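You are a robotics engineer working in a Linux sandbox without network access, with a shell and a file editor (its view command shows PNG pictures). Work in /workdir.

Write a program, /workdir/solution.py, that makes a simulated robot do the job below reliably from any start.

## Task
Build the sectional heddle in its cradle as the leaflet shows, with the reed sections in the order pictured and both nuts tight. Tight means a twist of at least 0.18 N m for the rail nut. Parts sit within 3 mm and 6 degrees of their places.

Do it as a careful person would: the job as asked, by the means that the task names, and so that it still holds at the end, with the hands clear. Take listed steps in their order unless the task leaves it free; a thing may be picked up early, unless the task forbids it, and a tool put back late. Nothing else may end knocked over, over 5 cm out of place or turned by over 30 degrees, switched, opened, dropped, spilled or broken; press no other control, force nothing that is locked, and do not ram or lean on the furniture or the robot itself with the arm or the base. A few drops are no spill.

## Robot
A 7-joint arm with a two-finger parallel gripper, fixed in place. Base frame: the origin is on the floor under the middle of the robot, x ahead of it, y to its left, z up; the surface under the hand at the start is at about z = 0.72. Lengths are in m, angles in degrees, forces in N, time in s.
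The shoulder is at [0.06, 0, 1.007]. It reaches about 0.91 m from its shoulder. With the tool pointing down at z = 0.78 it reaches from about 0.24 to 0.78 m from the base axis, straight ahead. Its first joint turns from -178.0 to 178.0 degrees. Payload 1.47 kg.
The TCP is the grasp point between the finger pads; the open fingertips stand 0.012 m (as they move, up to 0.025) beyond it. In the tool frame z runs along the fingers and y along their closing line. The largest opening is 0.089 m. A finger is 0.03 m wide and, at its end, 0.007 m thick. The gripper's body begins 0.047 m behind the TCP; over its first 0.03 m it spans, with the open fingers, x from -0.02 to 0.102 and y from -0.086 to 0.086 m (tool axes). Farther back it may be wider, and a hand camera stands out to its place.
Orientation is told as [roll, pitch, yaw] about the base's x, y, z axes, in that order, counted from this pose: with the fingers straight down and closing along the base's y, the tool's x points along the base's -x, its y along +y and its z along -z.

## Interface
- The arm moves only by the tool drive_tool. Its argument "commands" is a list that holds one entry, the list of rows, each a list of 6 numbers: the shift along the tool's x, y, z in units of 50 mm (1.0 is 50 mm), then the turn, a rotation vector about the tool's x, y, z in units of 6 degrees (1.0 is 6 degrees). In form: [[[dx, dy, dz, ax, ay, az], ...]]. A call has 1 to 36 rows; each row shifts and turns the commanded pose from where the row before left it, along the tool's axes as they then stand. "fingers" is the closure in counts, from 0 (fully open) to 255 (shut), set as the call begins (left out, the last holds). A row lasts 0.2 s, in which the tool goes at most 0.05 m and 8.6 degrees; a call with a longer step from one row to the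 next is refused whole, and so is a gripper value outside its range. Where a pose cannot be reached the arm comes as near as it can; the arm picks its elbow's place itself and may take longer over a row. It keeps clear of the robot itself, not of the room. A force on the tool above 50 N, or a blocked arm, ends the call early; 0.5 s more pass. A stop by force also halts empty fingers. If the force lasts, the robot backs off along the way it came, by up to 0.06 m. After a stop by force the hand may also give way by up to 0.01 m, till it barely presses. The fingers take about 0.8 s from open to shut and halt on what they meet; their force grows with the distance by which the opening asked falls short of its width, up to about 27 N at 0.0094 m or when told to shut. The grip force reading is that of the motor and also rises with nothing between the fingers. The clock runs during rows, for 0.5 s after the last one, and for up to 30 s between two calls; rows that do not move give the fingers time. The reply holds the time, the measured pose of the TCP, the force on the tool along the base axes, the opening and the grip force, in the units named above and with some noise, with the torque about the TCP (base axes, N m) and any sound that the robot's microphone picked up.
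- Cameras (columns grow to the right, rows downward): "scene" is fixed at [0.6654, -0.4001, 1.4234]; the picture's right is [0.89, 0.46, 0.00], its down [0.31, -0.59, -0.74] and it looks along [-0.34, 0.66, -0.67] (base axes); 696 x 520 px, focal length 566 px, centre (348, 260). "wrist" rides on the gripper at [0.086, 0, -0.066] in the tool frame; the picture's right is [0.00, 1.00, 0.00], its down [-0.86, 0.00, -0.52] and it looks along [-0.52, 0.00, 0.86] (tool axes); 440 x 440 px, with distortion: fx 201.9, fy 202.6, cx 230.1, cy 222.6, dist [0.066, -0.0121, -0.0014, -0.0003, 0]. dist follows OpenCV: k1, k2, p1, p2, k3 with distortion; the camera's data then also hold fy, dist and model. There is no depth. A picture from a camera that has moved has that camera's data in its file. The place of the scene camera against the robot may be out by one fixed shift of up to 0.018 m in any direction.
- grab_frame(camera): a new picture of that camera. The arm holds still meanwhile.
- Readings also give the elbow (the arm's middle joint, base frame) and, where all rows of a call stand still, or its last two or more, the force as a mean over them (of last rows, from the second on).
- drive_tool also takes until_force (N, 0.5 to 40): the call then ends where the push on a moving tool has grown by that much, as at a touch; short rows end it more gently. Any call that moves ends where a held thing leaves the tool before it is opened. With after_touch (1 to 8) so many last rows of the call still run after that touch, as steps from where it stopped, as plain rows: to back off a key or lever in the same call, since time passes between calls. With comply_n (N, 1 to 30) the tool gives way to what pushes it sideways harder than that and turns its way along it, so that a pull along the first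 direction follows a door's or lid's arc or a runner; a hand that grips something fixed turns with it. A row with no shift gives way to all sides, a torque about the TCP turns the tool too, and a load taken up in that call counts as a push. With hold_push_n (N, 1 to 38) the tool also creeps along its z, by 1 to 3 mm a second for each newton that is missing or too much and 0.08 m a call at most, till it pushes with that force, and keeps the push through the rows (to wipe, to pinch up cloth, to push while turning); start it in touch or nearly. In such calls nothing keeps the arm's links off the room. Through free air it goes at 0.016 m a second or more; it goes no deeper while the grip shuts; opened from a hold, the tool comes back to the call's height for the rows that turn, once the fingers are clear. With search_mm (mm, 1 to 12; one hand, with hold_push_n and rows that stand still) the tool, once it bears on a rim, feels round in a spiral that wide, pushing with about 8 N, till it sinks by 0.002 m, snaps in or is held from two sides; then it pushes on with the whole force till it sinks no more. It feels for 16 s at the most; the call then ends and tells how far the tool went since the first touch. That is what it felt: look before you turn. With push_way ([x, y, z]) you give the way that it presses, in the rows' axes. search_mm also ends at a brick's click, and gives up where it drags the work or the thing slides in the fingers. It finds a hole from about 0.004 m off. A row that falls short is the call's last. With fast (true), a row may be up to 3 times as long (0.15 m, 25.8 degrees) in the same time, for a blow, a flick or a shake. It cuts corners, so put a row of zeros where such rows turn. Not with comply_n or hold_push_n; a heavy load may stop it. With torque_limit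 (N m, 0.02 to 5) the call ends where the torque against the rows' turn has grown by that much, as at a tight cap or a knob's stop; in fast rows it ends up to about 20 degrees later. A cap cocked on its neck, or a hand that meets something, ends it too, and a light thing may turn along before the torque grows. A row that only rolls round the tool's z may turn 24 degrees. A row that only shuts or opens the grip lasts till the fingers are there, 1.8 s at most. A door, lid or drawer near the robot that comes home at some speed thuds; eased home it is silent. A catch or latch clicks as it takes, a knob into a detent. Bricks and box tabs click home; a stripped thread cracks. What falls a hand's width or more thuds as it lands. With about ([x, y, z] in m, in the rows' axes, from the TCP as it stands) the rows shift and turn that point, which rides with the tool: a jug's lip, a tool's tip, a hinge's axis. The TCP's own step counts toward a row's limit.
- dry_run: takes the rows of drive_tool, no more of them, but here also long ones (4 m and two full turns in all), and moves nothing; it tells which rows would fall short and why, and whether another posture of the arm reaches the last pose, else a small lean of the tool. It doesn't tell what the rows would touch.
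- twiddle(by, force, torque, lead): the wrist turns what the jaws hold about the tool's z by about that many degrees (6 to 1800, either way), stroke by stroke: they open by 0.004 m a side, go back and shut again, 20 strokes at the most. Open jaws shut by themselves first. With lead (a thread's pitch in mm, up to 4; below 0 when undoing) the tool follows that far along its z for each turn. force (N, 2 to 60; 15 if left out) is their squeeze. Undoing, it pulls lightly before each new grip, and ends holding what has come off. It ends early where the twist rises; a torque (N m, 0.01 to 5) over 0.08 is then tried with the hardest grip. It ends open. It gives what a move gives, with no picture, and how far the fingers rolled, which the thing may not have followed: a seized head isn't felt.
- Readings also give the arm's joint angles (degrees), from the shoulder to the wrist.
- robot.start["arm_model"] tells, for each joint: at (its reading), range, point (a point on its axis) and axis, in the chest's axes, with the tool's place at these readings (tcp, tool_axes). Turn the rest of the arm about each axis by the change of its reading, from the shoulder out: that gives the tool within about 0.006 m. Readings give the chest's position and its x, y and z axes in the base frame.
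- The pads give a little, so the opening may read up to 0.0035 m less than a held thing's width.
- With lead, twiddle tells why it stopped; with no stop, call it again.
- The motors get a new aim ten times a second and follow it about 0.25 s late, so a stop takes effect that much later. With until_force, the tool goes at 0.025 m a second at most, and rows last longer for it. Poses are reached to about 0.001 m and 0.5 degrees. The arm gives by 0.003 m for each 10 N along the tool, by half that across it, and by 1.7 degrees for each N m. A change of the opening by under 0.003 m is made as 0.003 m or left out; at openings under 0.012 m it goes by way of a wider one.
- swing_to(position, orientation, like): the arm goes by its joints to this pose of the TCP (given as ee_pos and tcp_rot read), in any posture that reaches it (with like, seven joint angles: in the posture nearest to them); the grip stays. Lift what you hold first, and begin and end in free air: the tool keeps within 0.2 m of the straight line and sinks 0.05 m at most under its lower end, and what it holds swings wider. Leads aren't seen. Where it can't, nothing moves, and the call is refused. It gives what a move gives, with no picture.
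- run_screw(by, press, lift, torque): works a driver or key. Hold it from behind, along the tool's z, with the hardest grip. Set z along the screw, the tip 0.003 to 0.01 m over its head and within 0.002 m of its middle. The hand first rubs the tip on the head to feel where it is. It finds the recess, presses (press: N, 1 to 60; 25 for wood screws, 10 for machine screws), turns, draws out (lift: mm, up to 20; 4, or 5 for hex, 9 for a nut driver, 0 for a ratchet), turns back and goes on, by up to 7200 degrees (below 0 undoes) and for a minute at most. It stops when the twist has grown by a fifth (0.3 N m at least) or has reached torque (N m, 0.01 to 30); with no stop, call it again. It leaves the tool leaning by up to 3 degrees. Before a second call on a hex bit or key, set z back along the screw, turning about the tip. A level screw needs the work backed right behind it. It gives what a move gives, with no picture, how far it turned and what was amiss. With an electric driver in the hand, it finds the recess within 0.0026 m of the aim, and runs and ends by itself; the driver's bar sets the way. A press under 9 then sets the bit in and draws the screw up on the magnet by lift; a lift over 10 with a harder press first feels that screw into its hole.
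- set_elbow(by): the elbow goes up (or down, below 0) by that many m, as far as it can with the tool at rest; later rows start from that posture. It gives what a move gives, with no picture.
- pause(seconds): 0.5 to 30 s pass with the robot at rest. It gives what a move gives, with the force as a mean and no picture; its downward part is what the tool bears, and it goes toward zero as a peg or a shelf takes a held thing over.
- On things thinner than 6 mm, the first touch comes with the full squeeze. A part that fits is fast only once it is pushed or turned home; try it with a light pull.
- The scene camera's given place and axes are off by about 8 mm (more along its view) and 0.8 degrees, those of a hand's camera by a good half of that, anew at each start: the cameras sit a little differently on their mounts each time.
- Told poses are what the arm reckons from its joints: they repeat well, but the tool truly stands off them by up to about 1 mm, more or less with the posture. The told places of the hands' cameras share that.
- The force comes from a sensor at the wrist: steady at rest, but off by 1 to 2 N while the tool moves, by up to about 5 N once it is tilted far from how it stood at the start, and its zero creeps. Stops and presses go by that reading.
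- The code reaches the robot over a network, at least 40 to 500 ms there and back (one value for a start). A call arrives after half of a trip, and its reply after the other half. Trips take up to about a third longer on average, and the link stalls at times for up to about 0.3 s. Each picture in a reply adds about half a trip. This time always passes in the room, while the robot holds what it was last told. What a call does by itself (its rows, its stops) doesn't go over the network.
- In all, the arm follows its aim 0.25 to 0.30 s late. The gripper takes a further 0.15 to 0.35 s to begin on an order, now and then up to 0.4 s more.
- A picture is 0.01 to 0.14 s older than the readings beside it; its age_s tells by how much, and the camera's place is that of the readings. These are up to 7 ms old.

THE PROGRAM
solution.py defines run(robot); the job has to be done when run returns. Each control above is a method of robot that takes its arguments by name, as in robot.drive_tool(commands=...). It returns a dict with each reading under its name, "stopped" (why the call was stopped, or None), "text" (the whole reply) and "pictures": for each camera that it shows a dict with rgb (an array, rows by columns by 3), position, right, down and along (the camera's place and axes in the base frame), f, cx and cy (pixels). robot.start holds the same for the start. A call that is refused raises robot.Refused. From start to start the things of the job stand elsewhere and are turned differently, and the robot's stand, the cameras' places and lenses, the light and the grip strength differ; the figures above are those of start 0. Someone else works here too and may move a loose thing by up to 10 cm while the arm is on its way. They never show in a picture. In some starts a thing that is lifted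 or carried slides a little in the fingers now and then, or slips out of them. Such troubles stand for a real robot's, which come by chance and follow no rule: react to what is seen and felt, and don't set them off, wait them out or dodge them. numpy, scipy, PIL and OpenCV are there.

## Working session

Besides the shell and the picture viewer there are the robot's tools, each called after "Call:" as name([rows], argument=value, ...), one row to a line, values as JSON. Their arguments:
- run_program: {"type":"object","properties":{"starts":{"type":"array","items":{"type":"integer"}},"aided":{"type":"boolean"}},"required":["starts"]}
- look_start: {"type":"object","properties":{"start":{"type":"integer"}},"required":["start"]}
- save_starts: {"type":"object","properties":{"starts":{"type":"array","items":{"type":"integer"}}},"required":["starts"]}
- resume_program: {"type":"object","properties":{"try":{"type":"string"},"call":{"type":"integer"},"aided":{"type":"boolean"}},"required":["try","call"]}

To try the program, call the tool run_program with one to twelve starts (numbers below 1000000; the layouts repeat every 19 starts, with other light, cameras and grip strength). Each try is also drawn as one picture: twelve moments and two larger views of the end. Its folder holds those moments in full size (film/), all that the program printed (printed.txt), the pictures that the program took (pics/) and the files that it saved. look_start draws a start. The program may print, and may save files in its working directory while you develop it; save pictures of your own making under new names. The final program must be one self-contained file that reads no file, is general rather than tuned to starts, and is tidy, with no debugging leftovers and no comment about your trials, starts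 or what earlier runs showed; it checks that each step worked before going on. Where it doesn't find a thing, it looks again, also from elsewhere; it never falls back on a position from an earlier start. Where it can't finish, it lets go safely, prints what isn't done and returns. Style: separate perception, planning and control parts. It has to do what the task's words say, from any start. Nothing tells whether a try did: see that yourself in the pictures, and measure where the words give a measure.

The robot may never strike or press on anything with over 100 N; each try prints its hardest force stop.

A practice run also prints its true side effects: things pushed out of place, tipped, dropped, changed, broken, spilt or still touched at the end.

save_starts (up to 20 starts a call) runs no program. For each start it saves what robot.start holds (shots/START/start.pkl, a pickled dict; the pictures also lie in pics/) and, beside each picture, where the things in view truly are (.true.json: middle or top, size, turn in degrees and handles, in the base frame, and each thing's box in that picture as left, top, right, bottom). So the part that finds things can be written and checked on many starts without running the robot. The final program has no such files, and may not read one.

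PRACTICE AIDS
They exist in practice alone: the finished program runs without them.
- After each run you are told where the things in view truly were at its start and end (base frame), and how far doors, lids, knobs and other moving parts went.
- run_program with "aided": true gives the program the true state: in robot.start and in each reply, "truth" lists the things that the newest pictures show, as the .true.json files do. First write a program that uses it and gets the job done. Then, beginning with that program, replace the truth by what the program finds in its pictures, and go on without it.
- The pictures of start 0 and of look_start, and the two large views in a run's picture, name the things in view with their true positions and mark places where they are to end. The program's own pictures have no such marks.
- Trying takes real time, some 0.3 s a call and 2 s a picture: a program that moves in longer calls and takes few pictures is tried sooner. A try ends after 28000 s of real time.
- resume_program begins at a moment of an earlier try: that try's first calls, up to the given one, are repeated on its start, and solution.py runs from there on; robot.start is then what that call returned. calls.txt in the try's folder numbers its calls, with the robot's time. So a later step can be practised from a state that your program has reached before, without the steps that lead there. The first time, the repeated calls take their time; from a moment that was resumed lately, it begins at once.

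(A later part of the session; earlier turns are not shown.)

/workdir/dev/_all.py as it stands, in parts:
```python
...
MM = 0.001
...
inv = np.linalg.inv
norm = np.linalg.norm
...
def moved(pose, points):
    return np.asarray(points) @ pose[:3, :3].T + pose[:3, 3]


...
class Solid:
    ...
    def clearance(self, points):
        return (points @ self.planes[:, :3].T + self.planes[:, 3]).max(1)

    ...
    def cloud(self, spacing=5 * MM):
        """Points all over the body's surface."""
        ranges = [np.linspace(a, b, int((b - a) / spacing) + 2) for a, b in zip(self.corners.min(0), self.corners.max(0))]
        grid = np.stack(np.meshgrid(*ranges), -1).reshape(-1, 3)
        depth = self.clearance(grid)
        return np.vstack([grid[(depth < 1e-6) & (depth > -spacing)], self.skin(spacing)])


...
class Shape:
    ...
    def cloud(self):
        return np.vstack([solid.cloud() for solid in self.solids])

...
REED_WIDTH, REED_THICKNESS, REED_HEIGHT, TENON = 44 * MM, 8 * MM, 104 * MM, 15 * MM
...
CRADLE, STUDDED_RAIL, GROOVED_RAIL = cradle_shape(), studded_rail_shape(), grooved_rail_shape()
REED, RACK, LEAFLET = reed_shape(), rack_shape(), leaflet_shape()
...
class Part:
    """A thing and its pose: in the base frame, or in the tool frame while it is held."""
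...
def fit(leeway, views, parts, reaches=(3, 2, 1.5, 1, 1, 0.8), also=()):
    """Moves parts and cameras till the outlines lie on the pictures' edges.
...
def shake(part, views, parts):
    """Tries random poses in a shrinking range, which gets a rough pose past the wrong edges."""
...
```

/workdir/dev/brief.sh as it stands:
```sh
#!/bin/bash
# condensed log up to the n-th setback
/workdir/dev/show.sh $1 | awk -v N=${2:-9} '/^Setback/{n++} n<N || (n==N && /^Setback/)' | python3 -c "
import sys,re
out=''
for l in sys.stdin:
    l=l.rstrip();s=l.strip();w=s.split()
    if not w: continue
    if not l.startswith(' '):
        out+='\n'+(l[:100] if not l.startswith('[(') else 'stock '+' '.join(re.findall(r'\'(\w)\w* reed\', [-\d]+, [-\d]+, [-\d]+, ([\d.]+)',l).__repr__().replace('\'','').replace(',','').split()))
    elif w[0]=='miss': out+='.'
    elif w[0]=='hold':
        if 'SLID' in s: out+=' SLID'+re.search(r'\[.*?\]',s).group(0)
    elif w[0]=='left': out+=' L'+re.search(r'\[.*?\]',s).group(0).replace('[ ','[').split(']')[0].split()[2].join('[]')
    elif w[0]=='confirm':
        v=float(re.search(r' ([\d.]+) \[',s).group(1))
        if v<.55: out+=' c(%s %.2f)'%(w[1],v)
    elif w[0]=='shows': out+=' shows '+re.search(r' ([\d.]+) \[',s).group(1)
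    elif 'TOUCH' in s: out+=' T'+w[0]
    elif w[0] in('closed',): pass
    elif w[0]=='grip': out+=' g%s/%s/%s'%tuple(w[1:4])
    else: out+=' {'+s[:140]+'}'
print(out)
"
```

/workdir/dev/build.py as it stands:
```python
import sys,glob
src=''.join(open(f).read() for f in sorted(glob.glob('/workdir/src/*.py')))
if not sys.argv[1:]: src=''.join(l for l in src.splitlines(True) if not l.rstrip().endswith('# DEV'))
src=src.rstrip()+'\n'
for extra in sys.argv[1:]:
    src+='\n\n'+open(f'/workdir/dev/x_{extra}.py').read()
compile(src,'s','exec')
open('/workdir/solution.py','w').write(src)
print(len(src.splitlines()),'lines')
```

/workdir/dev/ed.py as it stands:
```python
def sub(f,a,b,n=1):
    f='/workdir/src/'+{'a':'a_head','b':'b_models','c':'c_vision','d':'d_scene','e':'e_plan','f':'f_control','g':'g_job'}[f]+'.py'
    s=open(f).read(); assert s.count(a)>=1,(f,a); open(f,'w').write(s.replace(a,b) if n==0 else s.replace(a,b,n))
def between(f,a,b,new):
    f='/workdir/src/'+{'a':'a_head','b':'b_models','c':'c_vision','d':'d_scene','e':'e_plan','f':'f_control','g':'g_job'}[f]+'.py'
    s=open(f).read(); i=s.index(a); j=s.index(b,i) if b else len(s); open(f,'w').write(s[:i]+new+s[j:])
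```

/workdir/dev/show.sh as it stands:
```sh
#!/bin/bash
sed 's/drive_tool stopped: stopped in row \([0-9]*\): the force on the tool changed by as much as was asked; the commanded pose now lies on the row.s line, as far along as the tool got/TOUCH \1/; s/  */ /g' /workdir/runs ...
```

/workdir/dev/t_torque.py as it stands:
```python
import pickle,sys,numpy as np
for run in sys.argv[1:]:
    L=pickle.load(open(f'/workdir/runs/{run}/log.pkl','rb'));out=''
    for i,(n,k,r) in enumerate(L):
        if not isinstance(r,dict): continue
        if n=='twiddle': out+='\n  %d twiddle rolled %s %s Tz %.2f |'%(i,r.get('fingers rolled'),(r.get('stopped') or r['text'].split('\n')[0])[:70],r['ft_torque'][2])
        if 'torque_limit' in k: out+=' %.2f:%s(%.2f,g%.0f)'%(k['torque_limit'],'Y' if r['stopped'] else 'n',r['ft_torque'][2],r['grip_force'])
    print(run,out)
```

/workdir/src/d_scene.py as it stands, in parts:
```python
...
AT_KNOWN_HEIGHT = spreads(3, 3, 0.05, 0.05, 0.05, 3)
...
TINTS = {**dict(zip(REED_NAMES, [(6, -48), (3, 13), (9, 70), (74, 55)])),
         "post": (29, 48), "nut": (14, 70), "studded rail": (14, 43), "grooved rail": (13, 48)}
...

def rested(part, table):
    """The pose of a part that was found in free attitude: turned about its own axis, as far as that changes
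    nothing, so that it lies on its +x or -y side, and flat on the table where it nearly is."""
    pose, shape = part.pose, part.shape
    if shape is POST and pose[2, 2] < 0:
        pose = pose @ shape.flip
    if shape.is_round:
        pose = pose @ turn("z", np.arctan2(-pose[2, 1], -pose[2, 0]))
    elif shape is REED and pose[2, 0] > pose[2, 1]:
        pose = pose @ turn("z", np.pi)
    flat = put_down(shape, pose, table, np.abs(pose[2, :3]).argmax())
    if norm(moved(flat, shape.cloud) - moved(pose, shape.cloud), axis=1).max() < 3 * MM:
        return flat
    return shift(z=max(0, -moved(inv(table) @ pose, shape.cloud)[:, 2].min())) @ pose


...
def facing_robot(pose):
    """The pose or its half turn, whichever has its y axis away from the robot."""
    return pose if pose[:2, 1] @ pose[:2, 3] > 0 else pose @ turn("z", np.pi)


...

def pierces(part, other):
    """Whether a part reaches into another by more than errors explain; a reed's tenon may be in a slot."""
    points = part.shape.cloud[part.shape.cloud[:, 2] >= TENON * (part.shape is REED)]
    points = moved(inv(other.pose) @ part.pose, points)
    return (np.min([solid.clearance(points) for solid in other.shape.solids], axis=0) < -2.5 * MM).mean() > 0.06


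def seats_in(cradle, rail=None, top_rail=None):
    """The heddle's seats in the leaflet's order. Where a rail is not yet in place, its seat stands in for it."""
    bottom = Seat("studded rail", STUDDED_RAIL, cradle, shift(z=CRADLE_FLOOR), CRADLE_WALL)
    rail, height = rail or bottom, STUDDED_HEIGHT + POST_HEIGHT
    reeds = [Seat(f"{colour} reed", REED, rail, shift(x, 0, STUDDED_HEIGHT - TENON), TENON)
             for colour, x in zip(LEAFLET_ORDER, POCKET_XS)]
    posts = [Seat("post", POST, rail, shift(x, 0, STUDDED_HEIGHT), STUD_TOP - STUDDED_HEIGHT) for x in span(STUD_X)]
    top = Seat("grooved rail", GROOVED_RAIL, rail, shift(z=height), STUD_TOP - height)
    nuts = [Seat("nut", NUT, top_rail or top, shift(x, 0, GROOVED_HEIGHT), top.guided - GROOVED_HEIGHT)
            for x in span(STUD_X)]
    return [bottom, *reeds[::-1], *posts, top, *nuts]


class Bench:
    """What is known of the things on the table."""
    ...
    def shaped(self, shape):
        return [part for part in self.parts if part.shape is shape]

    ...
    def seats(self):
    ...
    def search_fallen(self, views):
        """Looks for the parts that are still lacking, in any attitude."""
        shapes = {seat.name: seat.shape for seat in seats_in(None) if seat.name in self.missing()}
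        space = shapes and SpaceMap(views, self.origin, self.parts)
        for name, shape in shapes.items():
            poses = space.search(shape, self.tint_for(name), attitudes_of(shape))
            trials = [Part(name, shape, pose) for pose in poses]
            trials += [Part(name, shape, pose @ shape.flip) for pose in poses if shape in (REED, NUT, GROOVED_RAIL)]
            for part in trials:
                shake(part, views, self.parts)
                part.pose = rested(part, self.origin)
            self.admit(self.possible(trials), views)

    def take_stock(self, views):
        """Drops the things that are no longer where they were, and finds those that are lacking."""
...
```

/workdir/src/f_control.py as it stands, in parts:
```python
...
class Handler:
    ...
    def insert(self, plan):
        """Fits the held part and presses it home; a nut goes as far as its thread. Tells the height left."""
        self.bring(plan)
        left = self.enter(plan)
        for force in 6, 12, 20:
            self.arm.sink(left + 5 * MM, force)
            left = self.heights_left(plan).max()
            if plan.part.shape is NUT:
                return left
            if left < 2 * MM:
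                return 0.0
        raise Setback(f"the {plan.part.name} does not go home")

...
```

Call:
run_program(starts=[38,39,40,41,42,43,45,47,50,52,55,56])

```text
start 38: the program ran to its end; ended at 889 s after 379 calls; force stops 0; side effects: none; picture: runs/023_start38/film.png
truly, at the start (base frame, m): studded rail middle [0.453, 0.405, 0.789], turned -41.0 degrees; blue reed section middle [0.24, 0.502, 0.775], turned -45.0 degrees; white reed section middle [0.668, 0.181, 0.775], turned -45.0 degrees; yellow reed section middle [0.134, 0.396, 0.775], turned -45.0 degrees; yellow reed section middle [0.562, 0.074, 0.775], turned -45.0 degrees; white reed section middle [0.293, 0.555, 0.775], turned -45.0 degrees; blue reed section middle [0.509, 0.021, 0.775], turned -45.0 degrees; end post middle [0.177, 0.587, 0.759], turned -45.0 degrees; end post middle [0.7, 0.064, 0.759], turned -45.0 degrees; grooved rail middle [0.32, 0.211, 0.731], turned 146.0 degrees; rail nut middle [0.105, 0.529, 0.726], turned -154.0 degrees; rail nut middle [0.681, 0.023, 0.726], turned -113.0 degrees; red reed section middle [0.187, 0.449, 0.775], turned -45.0 degrees; heddle cradle middle [0.417, 0.304, 0.73], turned -45.0 degrees; sectional heddle leaflet middle [0.577, 0.483, 0.853], turned -44.0 degrees; red reed section middle [0.615, 0.128, 0.775], turned -45.0 degrees
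truly, at the end (base frame, m): studded rail middle [0.417, 0.304, 0.797], turned -45.0 degrees; blue reed section middle [0.336, 0.385, 0.791], turned -45.0 degrees; white reed section middle [0.466, 0.255, 0.791], turned -45.0 degrees; yellow reed section middle [0.401, 0.32, 0.791], turned -45.0 degrees; yellow reed section middle [0.434, 0.287, 0.791], turned -45.0 degrees; white reed section middle [0.369, 0.353, 0.791], turned -45.0 degrees; blue reed section middle [0.498, 0.222, 0.791], turned 135.0 degrees; end post middle [0.309, 0.412, 0.793], turned -48.0 degrees; end post middle [0.526, 0.194, 0.793], turned -45.0 degrees; grooved rail middle [0.417, 0.303, 0.843], turned 135.0 degrees; rail nut middle [0.309, 0.413, 0.86], turned -163.0 degrees; rail nut middle [0.526, 0.195, 0.86], turned 163.0 degrees; red reed section middle [0.187, 0.449, 0.775], turned -45.0 degrees; heddle cradle middle [0.417, 0.304, 0.73], turned -45.0 degrees; sectional heddle leaflet middle [0.577, 0.483, 0.853], turned -44.0 degrees; red reed section middle [0.615, 0.128, 0.775], turned -45.0 degrees
The heddle is built and tight.
cpu 43.838602841000004 calls 380

start 39: the program ran to its end; ended at 914 s after 389 calls; force stops 0; side effects: none; picture: runs/023_start39/film.png
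truly, at the start (base frame, m): studded rail middle [0.429, 0.56, 0.789], turned -39.0 degrees; blue reed section middle [0.205, 0.679, 0.775], turned -45.0 degrees; white reed section middle [0.633, 0.357, 0.775], turned -45.0 degrees; yellow reed section middle [0.099, 0.573, 0.775], turned -45.0 degrees; yellow reed section middle [0.527, 0.251, 0.775], turned -45.0 degrees; white reed section middle [0.258, 0.732, 0.775], turned -45.0 degrees; blue reed section middle [0.474, 0.198, 0.775], turned -45.0 degrees; end post middle [0.141, 0.764, 0.759], turned -45.0 degrees; end post middle [0.665, 0.241, 0.759], turned -45.0 degrees; grooved rail middle [0.324, 0.368, 0.731], turned 118.0 degrees; rail nut middle [0.055, 0.694, 0.726], turned -110.0 degrees; rail nut middle [0.589, 0.099, 0.726], turned -149.0 degrees; red reed section middle [0.58, 0.304, 0.775], turned -45.0 degrees
truly, at the end (base frame, m): studded rail middle [0.382, 0.481, 0.797], turned -45.0 degrees; blue reed section middle [0.301, 0.562, 0.791], turned -45.0 degrees; white reed section middle [0.43, 0.432, 0.791], turned -45.0 degrees; yellow reed section middle [0.365, 0.497, 0.791], turned -45.0 degrees; yellow reed section middle [0.398, 0.465, 0.791], turned -45.0 degrees; white reed section middle [0.333, 0.53, 0.791], turned -45.0 degrees; blue reed section middle [0.463, 0.399, 0.791], turned -45.0 degrees; end post middle [0.274, 0.59, 0.793], turned -15.0 degrees; end post middle [0.491, 0.371, 0.793], turned -45.0 degrees; grooved rail middle [0.382, 0.48, 0.843], turned 135.0 degrees; rail nut middle [0.273, 0.59, 0.86], turned -123.0 degrees; rail nut middle [0.49, 0.372, 0.86], turned -158.0 degrees; red reed section middle [0.152, 0.626, 0.775], turned -45.0 degrees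; heddle cradle middle [0.382, 0.481, 0.73], turned -45.0 degrees; sectional heddle leaflet middle [0.554, 0.653, 0.853], turned -45.0 degrees; red reed section middle [0.58, 0.304, 0.775], turned -45.0 degrees
The heddle is built and tight.
cpu 43.609785951 calls 390

start 40: the program ran to its end; ended at 950 s after 412 calls; force stops 0; side effects: none; picture: runs/023_start40/film.png
truly, at the start (base frame, m): studded rail middle [0.313, 0.535, 0.789], turned -42.0 degrees; blue reed section middle [0.099, 0.644, 0.775], turned -45.0 degrees; white reed section middle [0.527, 0.322, 0.775], turned -45.0 degrees; yellow reed section middle [-0.007, 0.537, 0.775], turned -45.0 degrees; yellow reed section middle [0.421, 0.216, 0.775], turned -45.0 degrees; white reed section middle [0.152, 0.697, 0.775], turned -45.0 degrees; blue reed section middle [0.368, 0.163, 0.775], turned -45.0 degrees; end post middle [0.035, 0.728, 0.759], turned -45.0 degrees; end post middle [0.559, 0.205, 0.759], turned -45.0 degrees; grooved rail middle [0.211, 0.322, 0.731], turned -46.0 degrees; rail nut middle [0.099, 0.778, 0.726], turned 93.0 degrees; rail nut middle [0.585, 0.159, 0.726], turned -112.0 degrees; heddle cradle middle [0.276, 0.446, 0.73], turned -45.0 degrees; red reed section middle [0.474, 0.269, 0.775], turned -45.0 degrees; sectional heddle leaflet middle [0.448, 0.618, 0.853], turned -45.0 degrees; red reed section middle [0.046, 0.59, 0.775], turned -45.0 degrees
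truly, at the end (base frame, m): studded rail middle [0.276, 0.445, 0.797], turned -45.0 degrees; blue reed section middle [0.195, 0.527, 0.791], turned -45.0 degrees; white reed section middle [0.325, 0.396, 0.791], turned -45.0 degrees; yellow reed section middle [0.26, 0.462, 0.791], turned -45.0 degrees; yellow reed section middle [0.292, 0.429, 0.791], turned -45.0 degrees; white reed section middle [0.227, 0.494, 0.791], turned -45.0 degrees; blue reed section middle [0.357, 0.364, 0.791], turned -45.0 degrees; end post middle [0.168, 0.555, 0.793], turned -45.0 degrees; end post middle [0.385, 0.337, 0.793], turned -44.0 degrees; grooved rail middle [0.277, 0.445, 0.843], turned -45.0 degrees; rail nut middle [0.167, 0.554, 0.86], turned -49.0 degrees; rail nut middle [0.385, 0.336, 0.86], turned -124.0 degrees; red reed section middle [0.046, 0.59, 0.775], turned -45.0 degrees; heddle cradle middle [0.276, 0.446, 0.73], turned -45.0 degrees; sectional heddle leaflet middle [0.448, 0.618, 0.853], turned -45.0 degrees
The heddle is built and tight.
cpu 47.581798514999996 calls 413

start 41: the program ran to its end; ended at 1023 s after 474 calls; force stops 0; side effects: none; picture: runs/023_start41/film.png
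truly, at the start (base frame, m): studded rail middle [0.539, 0.079, 0.789], turned -87.0 degrees; blue reed section middle [0.475, 0.385, 0.775], turned -90.0 degrees; white reed section middle [0.55, -0.145, 0.775], turned -90.0 degrees; yellow reed section middle [0.325, 0.385, 0.775], turned -90.0 degrees; yellow reed section middle [0.4, -0.145, 0.775], turned -90.0 degrees; white reed section middle [0.55, 0.385, 0.775], turned -90.0 degrees; blue reed section middle [0.325, -0.145, 0.775], turned -90.0 degrees; end post middle [0.49, 0.49, 0.759], turned -90.0 degrees; end post middle [0.49, -0.25, 0.759], turned -90.0 degrees; grooved rail middle [0.36, 0.074, 0.731], turned -96.0 degrees; rail nut middle [0.579, 0.464, 0.726], turned -127.0 degrees; rail nut middle [0.389, -0.227, 0.726], turned 135.0 degrees; red reed section middle [0.475, -0.145, 0.775], turned -90.0 degrees; heddle cradle middle [0.46, 0.12, 0.73], turned -90.0 degrees; sectional heddle leaflet middle [0.704, 0.12, 0.853], turned -90.0 degrees
truly, at the end (base frame, m): studded rail middle [0.46, 0.12, 0.797], turned -90.0 degrees; blue reed section middle [0.46, 0.235, 0.791], turned -90.0 degrees; white reed section middle [0.46, 0.051, 0.791], turned -90.0 degrees; yellow reed section middle [0.46, 0.143, 0.791], turned -90.0 degrees; yellow reed section middle [0.46, 0.097, 0.791], turned -90.0 degrees; white reed section middle [0.46, 0.189, 0.791], turned -90.0 degrees; blue reed section middle [0.46, 0.005, 0.791], turned 90.0 degrees; end post middle [0.46, 0.274, 0.793], turned -90.0 degrees; end post middle [0.461, -0.034, 0.793], turned -90.0 degrees; grooved rail middle [0.46, 0.12, 0.843], turned 90.0 degrees; rail nut middle [0.46, 0.274, 0.86], turned 166.0 degrees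; rail nut middle [0.46, -0.034, 0.86], turned 124.0 degrees; red reed section middle [0.4, 0.385, 0.775], turned -90.0 degrees; heddle cradle middle [0.46, 0.12, 0.73], turned -90.0 degrees; sectional heddle leaflet middle [0.704, 0.12, 0.853], turned -90.0 degrees; red reed section middle [0.475, -0.145, 0.775], turned -90.0 degrees
Setback: the yellow reed does not go home. | The heddle is built and tight.
cpu 62.777976046 calls 475

start 42: the program ran to its end; ended at 834 s after 361 calls; force stops 0; side effects: none; picture: runs/023_start42/film.png
truly, at the start (base frame, m): studded rail middle [0.465, 0.371, 0.789], turned -44.0 degrees; blue reed section middle [0.205, 0.537, 0.775], turned -45.0 degrees; white reed section middle [0.633, 0.216, 0.775], turned -45.0 degrees; yellow reed section middle [0.099, 0.431, 0.775], turned -45.0 degrees; yellow reed section middle [0.527, 0.11, 0.775], turned -45.0 degrees; white reed section middle [0.258, 0.59, 0.775], turned -45.0 degrees; blue reed section middle [0.474, 0.057, 0.775], turned -45.0 degrees; end post middle [0.141, 0.622, 0.759], turned -45.0 degrees; end post middle [0.665, 0.099, 0.759], turned -45.0 degrees; grooved rail middle [0.24, 0.271, 0.731], turned 124.0 degrees; rail nut middle [0.271, 0.53, 0.726], turned 144.0 degrees; rail nut middle [0.518, 0.011, 0.726], turned -71.0 degrees; red reed section middle [0.58, 0.163, 0.775], turned -45.0 degrees; heddle cradle middle [0.382, 0.339, 0.73], turned -45.0 degrees; sectional heddle leaflet middle [0.554, 0.512, 0.853], turned -45.0 degrees
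truly, at the end (base frame, m): studded rail middle [0.381, 0.34, 0.797], turned -45.0 degrees; blue reed section middle [0.3, 0.421, 0.791], turned -45.0 degrees; white reed section middle [0.43, 0.291, 0.791], turned -45.0 degrees; yellow reed section middle [0.365, 0.356, 0.791], turned -45.0 degrees; yellow reed section middle [0.398, 0.324, 0.791], turned -45.0 degrees; white reed section middle [0.332, 0.389, 0.791], turned -45.0 degrees; blue reed section middle [0.463, 0.259, 0.791], turned 135.0 degrees; end post middle [0.273, 0.449, 0.793], turned -37.0 degrees; end post middle [0.49, 0.231, 0.793], turned -46.0 degrees; grooved rail middle [0.382, 0.34, 0.843], turned 135.0 degrees; rail nut middle [0.273, 0.449, 0.86], turned 136.0 degrees; rail nut middle [0.49, 0.231, 0.86], turned -79.0 degrees; red reed section middle [0.152, 0.484, 0.775], turned -45.0 degrees; heddle cradle middle [0.382, 0.339, 0.73], turned -45.0 degrees; sectional heddle leaflet middle [0.554, 0.512, 0.853], turned -45.0 degrees; red reed section middle [0.58, 0.163, 0.775], turned -45.0 degrees
The heddle is built and tight.
cpu 42.828628706 calls 362

start 43: the program ran to its end; ended at 909 s after 400 calls; force stops 0; side effects: none; picture: runs/023_start43/film.png
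truly, at the start (base frame, m): studded rail middle [0.421, 0.52, 0.789], turned -45.0 degrees; blue reed section middle [0.169, 0.644, 0.775], turned -45.0 degrees; white reed section middle [0.597, 0.322, 0.775], turned -45.0 degrees; yellow reed section middle [0.063, 0.537, 0.775], turned -45.0 degrees; yellow reed section middle [0.491, 0.216, 0.775], turned -45.0 degrees; white reed section middle [0.222, 0.697, 0.775], turned -45.0 degrees; blue reed section middle [0.438, 0.163, 0.775], turned -45.0 degrees; end post middle [0.106, 0.728, 0.759], turned -45.0 degrees; end post middle [0.629, 0.205, 0.759], turned -45.0 degrees; grooved rail middle [0.253, 0.385, 0.731], turned 126.0 degrees; rail nut middle [0.319, 0.562, 0.726], turned 128.0 degrees; rail nut middle [0.575, 0.126, 0.726], turned -6.0 degrees; red reed section middle [0.116, 0.59, 0.775], turned -45.0 degrees; heddle cradle middle [0.346, 0.446, 0.73], turned -45.0 degrees
truly, at the end (base frame, m): studded rail middle [0.346, 0.446, 0.797], turned -45.0 degrees; blue reed section middle [0.265, 0.527, 0.791], turned -45.0 degrees; white reed section middle [0.395, 0.397, 0.791], turned -45.0 degrees; yellow reed section middle [0.33, 0.462, 0.791], turned -45.0 degrees; yellow reed section middle [0.363, 0.43, 0.791], turned -45.0 degrees; white reed section middle [0.298, 0.495, 0.791], turned -45.0 degrees; blue reed section middle [0.428, 0.365, 0.791], turned -45.0 degrees; end post middle [0.237, 0.555, 0.793], turned -45.0 degrees; end post middle [0.455, 0.338, 0.793], turned -47.0 degrees; grooved rail middle [0.347, 0.446, 0.843], turned 135.0 degrees; rail nut middle [0.237, 0.555, 0.86], turned -165.0 degrees; rail nut middle [0.455, 0.337, 0.86], turned -18.0 degrees; red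 reed section middle [0.116, 0.59, 0.775], turned -45.0 degrees; heddle cradle middle [0.346, 0.446, 0.73], turned -45.0 degrees; sectional heddle leaflet middle [0.519, 0.618, 0.853], turned -45.0 degrees; red reed section middle [0.544, 0.269, 0.775], turned -45.0 degrees
The heddle is built and tight.
cpu 47.056592482999996 calls 401

start 45: the program ran to its end; ended at 1153 s after 425 calls; force stops 0; side effects: none; picture: runs/023_start45/film.png
truly, at the start (base frame, m): studded rail middle [0.505, 0.338, 0.789], turned -49.0 degrees; blue reed section middle [0.24, 0.502, 0.775], turned -45.0 degrees; white reed section middle [0.668, 0.18, 0.775], turned -45.0 degrees; yellow reed section middle [0.134, 0.396, 0.775], turned -45.0 degrees; yellow reed section middle [0.562, 0.074, 0.775], turned -45.0 degrees; white reed section middle [0.293, 0.555, 0.775], turned -45.0 degrees; blue reed section middle [0.509, 0.021, 0.775], turned -45.0 degrees; end post middle [0.177, 0.587, 0.759], turned -45.0 degrees; end post middle [0.7, 0.064, 0.759], turned -45.0 degrees; grooved rail middle [0.301, 0.205, 0.731], turned -51.0 degrees; rail nut middle [0.362, 0.249, 0.726], turned -122.0 degrees; rail nut middle [0.723, -0.005, 0.726], turned 64.0 degrees; red reed section middle [0.187, 0.449, 0.775], turned -45.0 degrees; heddle cradle middle [0.417, 0.304, 0.73], turned -45.0 degrees
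truly, at the end (base frame, m): studded rail middle [0.417, 0.305, 0.797], turned -45.0 degrees; blue reed section middle [0.336, 0.386, 0.791], turned -45.0 degrees; white reed section middle [0.465, 0.256, 0.791], turned -45.0 degrees; yellow reed section middle [0.4, 0.321, 0.791], turned -45.0 degrees; yellow reed section middle [0.433, 0.288, 0.791], turned -45.0 degrees; white reed section middle [0.368, 0.354, 0.791], turned -45.0 degrees; blue reed section middle [0.498, 0.223, 0.791], turned -45.0 degrees; end post middle [0.308, 0.414, 0.793], turned -44.0 degrees; end post middle [0.525, 0.195, 0.793], turned -46.0 degrees; grooved rail middle [0.416, 0.305, 0.843], turned -45.0 degrees; rail nut middle [0.308, 0.414, 0.86], turned 163.0 degrees; rail nut middle [0.525, 0.195, 0.86], turned 34.0 degrees; red reed section middle [0.187, 0.449, 0.775], turned -45.0 degrees; heddle cradle middle [0.417, 0.304, 0.73], turned -45.0 degrees; sectional heddle leaflet middle [0.59, 0.476, 0.853], turned -45.0 degrees; red reed section middle [0.615, 0.127, 0.775], turned -45.0 degrees
The heddle is built and tight.
cpu 42.178847485 calls 426

start 47: the program ran to its end; ended at 847 s after 357 calls; force stops 0; side effects: none; picture: runs/023_start47/film.png
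truly, at the start (base frame, m): studded rail middle [0.412, 0.502, 0.789], turned -41.0 degrees; blue reed section middle [0.17, 0.643, 0.775], turned -45.0 degrees; white reed section middle [0.598, 0.322, 0.775], turned -45.0 degrees; yellow reed section middle [0.064, 0.537, 0.775], turned -45.0 degrees; yellow reed section middle [0.491, 0.216, 0.775], turned -45.0 degrees; white reed section middle [0.223, 0.697, 0.775], turned -45.0 degrees; blue reed section middle [0.438, 0.163, 0.775], turned -45.0 degrees; end post middle [0.106, 0.728, 0.759], turned -45.0 degrees; end post middle [0.629, 0.205, 0.759], turned -45.0 degrees; grooved rail middle [0.273, 0.395, 0.731], turned -39.0 degrees; rail nut middle [0.223, 0.352, 0.726], turned -18.0 degrees; rail nut middle [0.575, 0.105, 0.726], turned 15.0 degrees; red reed section middle [0.117, 0.59, 0.775], turned -45.0 degrees; heddle cradle middle [0.346, 0.445, 0.73], turned -45.0 degrees
truly, at the end (base frame, m): studded rail middle [0.347, 0.445, 0.797], turned -45.0 degrees; blue reed section middle [0.266, 0.527, 0.791], turned -45.0 degrees; white reed section middle [0.395, 0.396, 0.791], turned -45.0 degrees; yellow reed section middle [0.331, 0.462, 0.791], turned -45.0 degrees; yellow reed section middle [0.363, 0.429, 0.791], turned -45.0 degrees; white reed section middle [0.298, 0.494, 0.791], turned -45.0 degrees; blue reed section middle [0.428, 0.364, 0.791], turned 135.0 degrees; end post middle [0.238, 0.554, 0.793], turned -45.0 degrees; end post middle [0.455, 0.336, 0.793], turned -46.0 degrees; grooved rail middle [0.347, 0.444, 0.843], turned -45.0 degrees; rail nut middle [0.238, 0.554, 0.86], turned -27.0 degrees; rail nut middle [0.456, 0.336, 0.86], turned 7.0 degrees; red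 reed section middle [0.117, 0.59, 0.775], turned -45.0 degrees; heddle cradle middle [0.346, 0.445, 0.73], turned -45.0 degrees; sectional heddle leaflet middle [0.524, 0.608, 0.853], turned -45.0 degrees; red reed section middle [0.544, 0.269, 0.775], turned -45.0 degrees
The heddle is built and tight.
cpu 42.501940966 calls 358

start 50: the program ran to its end; ended at 1051 s after 416 calls; force stops 0; side effects: none; picture: runs/023_start50/film.png
truly, at the start (base frame, m): studded rail middle [0.542, -0.012, 0.789], turned -94.0 degrees; blue reed section middle [0.475, 0.235, 0.775], turned -90.0 degrees; white reed section middle [0.55, -0.295, 0.775], turned -90.0 degrees; yellow reed section middle [0.325, 0.235, 0.775], turned -90.0 degrees; yellow reed section middle [0.4, -0.295, 0.775], turned -90.0 degrees; white reed section middle [0.55, 0.235, 0.775], turned -90.0 degrees; blue reed section middle [0.325, -0.295, 0.775], turned -90.0 degrees; end post middle [0.49, 0.34, 0.759], turned -90.0 degrees; end post middle [0.49, -0.4, 0.759], turned -90.0 degrees; grooved rail middle [0.373, -0.069, 0.731], turned -91.0 degrees; rail nut middle [0.306, 0.141, 0.726], turned 170.0 degrees; rail nut middle [0.321, -0.386, 0.726], turned -120.0 degrees; red reed section middle [0.4, 0.235, 0.775], turned -90.0 degrees
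truly, at the end (base frame, m): studded rail middle [0.46, -0.03, 0.797], turned -90.0 degrees; blue reed section middle [0.46, 0.085, 0.791], turned -90.0 degrees; white reed section middle [0.46, -0.099, 0.791], turned -90.0 degrees; yellow reed section middle [0.46, -0.007, 0.791], turned -90.0 degrees; yellow reed section middle [0.46, -0.053, 0.791], turned -90.0 degrees; white reed section middle [0.46, 0.039, 0.791], turned -90.0 degrees; blue reed section middle [0.46, -0.145, 0.791], turned -90.0 degrees; end post middle [0.46, 0.124, 0.793], turned -97.0 degrees; end post middle [0.46, -0.184, 0.793], turned -90.0 degrees; grooved rail middle [0.46, -0.03, 0.843], turned -90.0 degrees; rail nut middle [0.461, 0.124, 0.86], turned 133.0 degrees; rail nut middle [0.46, -0.184, 0.86], turned -116.0 degrees; red reed section middle [0.4, 0.235, 0.775], turned -90.0 degrees; heddle cradle middle [0.46, -0.03, 0.73], turned -90.0 degrees; sectional heddle leaflet middle [0.704, -0.03, 0.853], turned -90.0 degrees; red reed section middle [0.475, -0.295, 0.775], turned -90.0 degrees
Setback: the part is not in the fingers. | The heddle is built and tight.
cpu 49.732298961000005 calls 417

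start 52: the program ran to its end; ended at 948 s after 392 calls; force stops 0; side effects: none; picture: runs/023_start52/film.png
truly, at the start (base frame, m): studded rail middle [0.45, 0.414, 0.789], turned -44.0 degrees; blue reed section middle [0.205, 0.537, 0.775], turned -45.0 degrees; white reed section middle [0.633, 0.216, 0.775], turned -45.0 degrees; yellow reed section middle [0.099, 0.431, 0.775], turned -45.0 degrees; yellow reed section middle [0.527, 0.11, 0.775], turned -45.0 degrees; white reed section middle [0.258, 0.591, 0.775], turned -45.0 degrees; blue reed section middle [0.474, 0.057, 0.775], turned -45.0 degrees; end post middle [0.141, 0.622, 0.759], turned -45.0 degrees; end post middle [0.665, 0.099, 0.759], turned -45.0 degrees; grooved rail middle [0.293, 0.277, 0.731], turned 141.0 degrees; rail nut middle [0.084, 0.594, 0.726], turned -88.0 degrees; rail nut middle [0.601, 0.077, 0.726], turned 149.0 degrees; red reed section middle [0.152, 0.484, 0.775], turned -45.0 degrees; heddle cradle middle [0.382, 0.34, 0.73], turned -45.0 degrees; sectional heddle leaflet middle [0.554, 0.512, 0.853], turned -45.0 degrees
truly, at the end (base frame, m): studded rail middle [0.382, 0.339, 0.797], turned -45.0 degrees; blue reed section middle [0.301, 0.42, 0.791], turned -45.0 degrees; white reed section middle [0.431, 0.291, 0.791], turned -45.0 degrees; yellow reed section middle [0.366, 0.355, 0.791], turned -45.0 degrees; yellow reed section middle [0.398, 0.323, 0.791], turned -45.0 degrees; white reed section middle [0.333, 0.388, 0.791], turned -45.0 degrees; blue reed section middle [0.463, 0.258, 0.791], turned -45.0 degrees; end post middle [0.273, 0.448, 0.793], turned -51.0 degrees; end post middle [0.491, 0.231,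 0.793], turned -43.0 degrees; grooved rail middle [0.382, 0.34, 0.843], turned 135.0 degrees; rail nut middle [0.273, 0.448, 0.86], turned -96.0 degrees; rail nut middle [0.491, 0.23, 0.86], turned 137.0 degrees; red reed section middle [0.152, 0.484, 0.775], turned -45.0 degrees; heddle cradle middle [0.382, 0.34, 0.73], turned -45.0 degrees; sectional heddle leaflet middle [0.554, 0.512, 0.853], turned -45.0 degrees; red reed section middle [0.58, 0.163, 0.775], turned -45.0 degrees
Setback: the part is not in the fingers. | The heddle is built and tight.
cpu 46.743331659 calls 393

start 55: the program ran to its end; ended at 872 s after 391 calls; force stops 0; side effects: none; picture: runs/023_start55/film.png
truly, at the start (base frame, m): studded rail middle [0.484, 0.453, 0.789], turned -47.0 degrees; blue reed section middle [0.205, 0.608, 0.775], turned -45.0 degrees; white reed section middle [0.633, 0.287, 0.775], turned -45.0 degrees; yellow reed section middle [0.099, 0.502, 0.775], turned -45.0 degrees; yellow reed section middle [0.527, 0.181, 0.775], turned -45.0 degrees; white reed section middle [0.258, 0.661, 0.775], turned -45.0 degrees; blue reed section middle [0.474, 0.127, 0.775], turned -45.0 degrees; end post middle [0.141, 0.693, 0.759], turned -45.0 degrees; end post middle [0.665, 0.17, 0.759], turned -45.0 degrees; grooved rail middle [0.301, 0.325, 0.731], turned -39.0 degrees; rail nut middle [0.054, 0.604, 0.726], turned -33.0 degrees; rail nut middle [0.622, 0.136, 0.726], turned -29.0 degrees; heddle cradle middle [0.382, 0.41, 0.73], turned -45.0 degrees; red reed section middle [0.152, 0.555, 0.775], turned -45.0 degrees; red reed section middle [0.58, 0.234, 0.775], turned -45.0 degrees
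truly, at the end (base frame, m): studded rail middle [0.381, 0.411, 0.797], turned -45.0 degrees; blue reed section middle [0.3, 0.492, 0.791], turned -45.0 degrees; white reed section middle [0.43, 0.362, 0.791], turned -45.0 degrees; yellow reed section middle [0.365, 0.427, 0.791], turned -45.0 degrees; yellow reed section middle [0.397, 0.394, 0.791], turned -45.0 degrees; white reed section middle [0.332, 0.46, 0.791], turned -45.0 degrees; blue reed section middle [0.462, 0.329, 0.791], turned -45.0 degrees; end post middle [0.272, 0.519, 0.793], turned -46.0 degrees; end post middle [0.489, 0.301, 0.793], turned -45.0 degrees; grooved rail middle [0.38, 0.411, 0.843], turned -45.0 degrees; rail nut middle [0.272, 0.52, 0.86], turned -43.0 degrees; rail nut middle [0.49, 0.302, 0.86], turned -36.0 degrees; red reed section middle [0.152, 0.555, 0.775], turned -45.0 degrees; heddle cradle middle [0.382, 0.41, 0.73], turned -45.0 degrees; sectional heddle leaflet middle [0.554, 0.583, 0.853], turned -45.0 degrees; red reed section middle [0.58, 0.234, 0.775], turned -45.0 degrees
The heddle is built and tight.
cpu 45.213930247 calls 392

start 56: the program ran to its end; ended at 956 s after 370 calls; force stops 0; side effects: none; picture: runs/023_start56/film.png
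truly, at the start (base frame, m): studded rail middle [0.328, 0.534, 0.789], turned -45.0 degrees; blue reed section middle [0.099, 0.643, 0.775], turned -45.0 degrees; white reed section middle [0.527, 0.322, 0.775], turned -45.0 degrees; yellow reed section middle [-0.007, 0.537, 0.775], turned -45.0 degrees; yellow reed section middle [0.421, 0.216, 0.775], turned -45.0 degrees; white reed section middle [0.152, 0.697, 0.775], turned -45.0 degrees; blue reed section middle [0.368, 0.163, 0.775], turned -45.0 degrees; end post middle [0.035, 0.728, 0.759], turned -45.0 degrees; end post middle [0.559, 0.205, 0.759], turned -45.0 degrees; grooved rail middle [0.169, 0.374, 0.731], turned 125.0 degrees; rail nut middle [0.088, 0.561, 0.726], turned 42.0 degrees; rail nut middle [0.492, 0.064, 0.726], turned 175.0 degrees; red reed section middle [0.046, 0.59, 0.775], turned -45.0 degrees; heddle cradle middle [0.276, 0.445, 0.73], turned -45.0 degrees
truly, at the end (base frame, m): studded rail middle [0.275, 0.446, 0.797], turned -45.0 degrees; blue reed section middle [0.194, 0.528, 0.791], turned -45.0 degrees; white reed section middle [0.324, 0.397, 0.791], turned -45.0 degrees; yellow reed section middle [0.259, 0.462, 0.791], turned -45.0 degrees; yellow reed section middle [0.292, 0.43, 0.791], turned -45.0 degrees; white reed section middle [0.227, 0.495, 0.791], turned -45.0 degrees; blue reed section middle [0.356, 0.364, 0.791], turned -45.0 degrees; end post middle [0.167, 0.556, 0.793], turned -44.0 degrees; end post middle [0.384, 0.337, 0.793], turned -44.0 degrees; grooved rail middle [0.275, 0.447, 0.843], turned 135.0 degrees; rail nut middle [0.167, 0.555, 0.86], turned 31.0 degrees; rail nut middle [0.384, 0.337, 0.86], turned 162.0 degrees; red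 reed section middle [0.046, 0.59, 0.775], turned -45.0 degrees; heddle cradle middle [0.276, 0.446, 0.73], turned -45.0 degrees; sectional heddle leaflet middle [0.438, 0.623, 0.853], turned -45.0 degrees; red reed section middle [0.474, 0.269, 0.775], turned -45.0 degrees
The heddle is built and tight.
cpu 41.195513907 calls 371
```

```bash
cd /workdir && for s in 38 39 40 41 42 43 45 47 50 52 55 56; do echo "== $s"; dev/brief.sh 023_start$s | sed 's/{elbow[^}]*}//g; s/{twiddle[^}]*}//g; s/{nut at[^}]*}//g; s/{\[[0-9]*\] drive_tool stopped: stopped in row [0-9]*: the torque[^}]*}//g; s/ c(studded 0.00)//g' | awk '{n=gsub(/ L\[/," L[")} n>2 || /SLID|Setback|c\(|\{/' | cut -c1-330; done
```

```text
== 38
yellow reed 218.3 121 gyellow/reed/179.. SLID[0.75 0. 3.75]... T[143] L[14.83]. T[147] L[14.81]...... T[161] L[14.84].. L[6.81] T[169] L[-0.08] shows 0.87
== 39
white reed 273.8 162 gwhite/reed/180.. SLID[ 0.75 -1.5 1.5 ].... L[7.15] L[-2.01] shows 0.81
grooved rail 446.9 276 ggrooved/rail/163 c(studded 0.46) c(studded 0.44). L[27.03] T[292] L[-0.57] shows 0.9
nut 690.0 340 gnut/-180/180. L[5.35] T[356] L[4.91]  c(nut 0.32)      shows 0.7   shows 0.9 shows 0.68 shows 0.6 shows 0.61 shows 0.76 shows 0.64 shows 0.64 shows 0.69 shows 0.55 shows 0.57 shows 1.0 shows 0.98 shows 0.98 shows 0.88 shows 0.82
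== 40
grooved rail 480.8 288 ggrooved/rail/179. L[28.47]...... L[27.65] T[318] L[-0.65] shows 0.99
== 41
yellow reed 235.2 135 gyellow/reed/180.. SLID[ 4.5 -1.5 -3. ].. T[155] L[17.03]. T[159] L[16.93]...... T[173] L[17.12].. L[6.89] T[181] L[3.31] T[183] L[3.22] L[3.16]
Setback: the yellow reed does not go home.
187 SLID[ 0.75 -0.75 0. ] c(cradle 0.37) c(cradle 0.30) c(cradle 0.51) c(cradle 0.51). c(cradle 0.48) c(cradle 0.49). c(cradle 0.42) c(cradle 0.47). c(cradle 0.41) c(cradle 0.48). L[6.96] T[201] L[0.18]     c(red 0.46) c(red 0.45)
grooved rail 552.9 351 ggrooved/rail/174 c(studded 0.30).. L[27.15] T[369] L[-0.62] shows 0.93
fallen [-342.65 120.41 0.94 10.3 5.72 -122.21] gnut/57/0  . T[389] L[12.1]. T[393] L[6.44] T[395] L[6.16]       shows 0.76
== 42
blue reed 101.0 50 gblue/reed/1   SLID[ 0.75 -0.75 3.75].... L[6.85] T[73] L[-1.17] shows 0.67
grooved rail 407.4 257 ggrooved/rail/169 c(studded 0.37) c(studded 0.33). L[27.09] T[273] L[0.28] shows 0.94
== 43
== 45
== 47
== 50
studded rail 114.5 48 gstudded/rail/176 {[57] drive_tool stopped: stopped in row 12: the held thing left the tool; the commanded pose is now the measured one F=[0.0, 0.4, -0.3]}
Setback: the part is not in the fingers.
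nut 818.4 353 gnut/165/180  .. T[370] L[11.6].. T[376] L[11.81].. T[382] L[12.49]... L[5.19] T[392] L[5.16]       shows 0.9 shows 0.85 shows 0.64 shows 0.71 shows 0.6 shows 0.6 shows 0.48 shows 0.73 shows 0.62 shows 0.63 shows 0.62 shows 0.49 shows 0.54 shows 0.6 shows 1.0 shows 1.0 shows 0.85 shows 0.53 shows 0.87 shows 0.79
== 52
blue reed 114.5 60 gblue/reed/-179. SLID[ 0.75 -1.5 6.75]. L[7.3] T[78] L[-1.05] shows 0.76
grooved rail 431.3 250 ggrooved/rail/-174 {[259] drive_tool stopped: stopped in row 9: the held thing left the tool; the commanded pose is now the measured one F=[0.4, 0.2, 0.3]}
Setback: the part is not in the fingers.
== 55
studded rail 56.4 29 gstudded/rail/177 SLID[0. 0. 0.75]. T[43] L[10.24]... L[5.42] T[53] L[-0.76] shows 0.95
white reed 147.1 81 gwhite/reed/180... T[99] L[15.26].. T[105] L[15.58]...... T[119] L[15.44].... L[6.77] T[131] L[0.87] shows 0.77
== 56
```

```bash
cd /workdir && python3 dev/t_torque.py 023_start{38,39,40,41,42,43,45,47,50,52,55,56} | grep '0.18:' | sed 's/.*|//; s/(-*[0-9.]*,g/(g/g' | cut -c1-250
```

```text
 0.18:n(g27) 0.18:Y(g28) 0.23:Y(g28)
 0.18:n(g28) 0.18:n(g28) 0.18:Y(g28) 0.23:Y(g28)
 0.18:n(g28) 0.18:Y(g28) 0.23:n(g28) 0.23:Y(g28)
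 0.18:n(g28) 0.18:n(g28) 0.18:Y(g28) 0.23:Y(g28)
 0.18:n(g28) 0.18:Y(g28) 0.23:Y(g28)
 0.18:n(g28) 0.18:Y(g28) 0.23:n(g28) 0.23:Y(g28)
 0.18:n(g27) 0.18:n(g27) 0.18:n(g27) 0.18:Y(g27) 0.23:Y(g28)
 0.18:n(g27) 0.18:Y(g27) 0.23:n(g26) 0.23:Y(g26)
 0.18:n(g26) 0.18:Y(g26) 0.23:Y(g26)
 0.18:n(g26) 0.18:Y(g26) 0.23:Y(g26)
 0.18:n(g28) 0.18:Y(g28) 0.23:Y(g28)
 0.18:n(g28) 0.18:Y(g28) 0.23:Y(g28)
 0.18:n(g23) 0.18:Y(g23) 0.23:n(g23) 0.23:n(g23) 0.23:n(g22) 0.23:n(g23) 0.23:n(g22) 0.23:n(g23) 0.23:n(g23) 0.23:n(g23) 0.23:n(g23) 0.23:n(g22)
 0.18:n(g23) 0.18:n(g23) 0.18:Y(g23) 0.23:n(g23) 0.23:n(g23) 0.23:n(g23) 0.23:n(g23) 0.23:n(g23) 0.23:n(g23) 0.23:n(g23) 0.23:n(g23) 0.23:n(g23) 0.23:n(g23)
 0.18:n(g28) 0.18:Y(g28) 0.23:Y(g28)
 0.18:n(g28) 0.18:Y(g28) 0.23:Y(g28)
 0.18:n(g28) 0.18:n(g28) 0.18:Y(g28) 0.23:Y(g28)
 0.18:Y(g28) 0.23:Y(g28)
 0.18:n(g28) 0.18:Y(g28) 0.23:Y(g28)
 0.18:n(g28) 0.18:Y(g28) 0.23:Y(g28)
 0.18:n(g27) 0.18:Y(g28) 0.23:Y(g28)
 0.18:n(g29) 0.18:Y(g28) 0.23:Y(g28)
 0.18:n(g28) 0.18:n(g28) 0.18:n(g28) 0.18:Y(g28) 0.23:n(g28) 0.23:Y(g28)
 0.18:n(g28) 0.18:Y(g28) 0.23:n(g28) 0.23:n(g28) 0.23:Y(g28)
```

```bash
cd /workdir && dev/show.sh 023_start41 | grep -E "^survey|^\[\(|confirm nut|^reloc|^fallen|^nut|grip nut" | sed -E "s/\('[a-z]* reed[^)]*\), //g" | cut -c1-420; grep -n "grab_frame" runs/023_start41/calls.txt | awk -F: '$1>372 && $1<392' | head
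```

```text
survey 29 [ 1.81 -1.92 0.85 0.19 0.43 -0.05]
[('cradle', 0, 0, 0, 0.75), ('studded rail', 42, 78, 0, 0.84), ('grooved rail', 46, -100, 0, 0.82), ('leaflet', 0, 144, 0, 0.0), ('rack', 265, -22, 0, 0.74), ('rack', -265, -22, 0, 0.64), ('post', -370, 30, 0, 0.84), ('post', 370, 30, 1, 0.68), ('nut', 347, -71, 0, 0.82), ('nut', -343, 120, 1, 0.87)]
 confirm nut 0.82 [-0.27 -0.02 0. 0. 0. 0. ] 
 confirm nut 0.78 [ 0.22 0.18 0.04 0.02 -0. -0.13] 
survey 231 [ 1.81 -1.92 0.85 0.19 0.43 -0.05]
[('cradle', 0, 0, 0, 0.75), ('studded rail', 0, 1, 8, 0.84), ('grooved rail', 46, -100, 0, 0.82), ('leaflet', 0, 145, 0, 0.0), ('rack', 265, -23, -1, 0.74), ('rack', -265, -22, 0, 0.64), ('post', -370, 31, 0, 0.84), ('post', 370, 30, 0, 0.68), ('nut', 346, -71, -1, 0.82), ('nut', -343, 120, 1, 0.87)]
nut 588.9 374
fallen [-342.65 120.41 0.94 10.3 5.72 -122.21]
 grip nut 57 0 0 [ 0. 0. 27.42] to [-153.05 -0.34 134.05 0. 0.01 0.16]
 confirm nut 0.86 [-0.48 -0.86 -0.08 0.02 0. -0.09] 
 confirm nut 0.6 [ 0.89 0.52 1.99 0.04 0.12 -0. ] 
 confirm nut 0.79 [-0.91 1.45 0.72 -0.04 -0.07 0. ] wide
 confirm nut 0.72 [-0.58 0.67 -1.53 -0.03 -0.06 0. ] 
nut 797.4 426
 grip nut 180 180 0 [ 0. 0. 27.42] to [154.87 1.28 133.98 0. 0.02 0.27]
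 confirm nut 0.82 [-0.21 -0.25 -0. 0. 0. 0. ] 
 confirm nut 0.9 [-0.24 -0.33 0.07 0.04 -0.02 -0. ] 
 confirm nut 0.78 [-0.25 -0.06 -2.45 -0. -0.03 0. ] 
373:373 588.9 s grab_frame
377:377 597.1 s grab_frame
381:381 603.2 s grab_frame
383:383 605.9 s grab_frame
385:385 610.8 s grab_frame
388:388 613.9 s grab_frame
390:390 615.5 s grab_frame
```

```bash
cd /workdir && python3 - <<'E'
import sys;sys.path.insert(0,'dev')
from ed import *
sub('d','''def rested(part, table):
    """The pose of a part that was found in free attitude: turned about its own axis, as far as that changes
    nothing, so that it lies on its +x or -y side, and flat on the table where it nearly is."""''','''def rested(part, table, tolerance=3 * MM):
    """The pose of a part that was found in free attitude: turned about its own axis, as far as that changes
    nothing, so that it lies on its +x or -y side, and flat on the table where it nearly is."""''')
sub('d','axis=1).max() < 3 * MM:\n        return flat','axis=1).max() < tolerance:\n        return flat')
between('d','def pierces(part, other):','def seats_in','''def clearances(part, other, points):
    """How far these points of a part keep from another part."""
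    points = moved(inv(other.pose) @ part.pose, points)
    return np.min([solid.clearance(points) for solid in other.shape.solids], axis=0)


def pierces(part, other):
    """Whether a part reaches into another by more than errors explain; a reed's tenon may be in a slot."""
    points = part.shape.cloud[part.shape.cloud[:, 2] >= TENON * (part.shape is REED)]
    return (clearances(part, other, points) < -2.5 * MM).mean() > 0.06


''')
sub('d','''                shake(part, views, self.parts)
                part.pose = rested(part, self.origin)
''','''                shake(part, views, self.parts)
                propped = any(clearances(part, other, shape.cloud).min() < 2.5 * MM for other in self.parts)
                part.pose = rested(part, self.origin, 3 * MM if propped else 6 * MM)
                fit({part: AT_KNOWN_HEIGHT}, views, self.parts, reaches=(2, 1.5, 1))
''')
sub('f','''        """Fits the held part and presses it home; a nut goes as far as its thread. Tells the height left."""''',
'''        """Fits the held part and presses it home; a nut goes as far as its thread. Tells the height left.

        A slide along a reed is hard to see, so one that is well in and goes no further is taken to be home."""''')
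sub('f','''            if left < 2 * MM:
                return 0.0''','''            if left < (9 * MM if plan.part.shape is REED and force > 6 else 2 * MM):
                return 0.0''')
E
cat > dev/x_seed.py <<'E'
ROUNDS=25
_search=Bench.search
def _s(self,shapes,views):
    first=not self.parts
    _search(self,shapes,views)
    if first and self.shaped(CRADLE):
        c=self.shaped(CRADLE)[0];c.pose=facing_robot(c.pose);self.origin=c.pose
        T=[t for n,k,r in REC.log if isinstance(r,dict) for t in r.get('truth',[])]
        for i in range(12):
            s=self.seats()[i];m=moved(s.pose,s.shape.middle)
            if any(s.name in t['name'] and norm(np.array(t['centre'])-m)<.004 for t in T):
                p=Part(s.name,s.shape,s.pose);p.tint=np.array(TINTS[s.name],float);p.tight=True;self.parts.append(p);print('seeded',s.name)
Bench.search=_s
E
sed -i 's/^_search=Bench.search/_search=Bench.search/' dev/x_seed.py; python3 dev/build.py seed rec res; for s in 0 3 5 8; do tail -1 runs/013_start$s/calls.txt; done; cat dev/t_drop.py | head -40
```

```text
2249 lines
353 679.9 s grab_frame
371 721.2 s grab_frame
374 677.5 s grab_frame
318 622.0 s grab_frame
import pickle,sys,numpy as np
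np.set_printoptions(precision=3,suppress=True,linewidth=200)
for run in sys.argv[1:]:
    L=pickle.load(open(f'/workdir/runs/{run}/log.pkl','rb'))
    for i,(n,k,r) in enumerate(L):
        if isinstance(r,dict) and 'left the tool' in (r.get('stopped') or ''):
            print(run,i,r['text'][:900].replace('\n',' | '))
            prev=next(L[j][2] for j in range(i-1,0,-1) if 'ee_pos' in L[j][2]); print('  before',prev['ee_pos'],prev['time'],'rows',len(k['commands'][0]))
            seen={}
            for j in range(i,min(len(L),i+28)):
                for t in L[j][2].get('truth',[]):
                    if abs(t.get('tilt',0))>1 and 'leaflet' not in t['name']: seen[t['name']]=t
            for t in seen.values(): print('  ',t)
```

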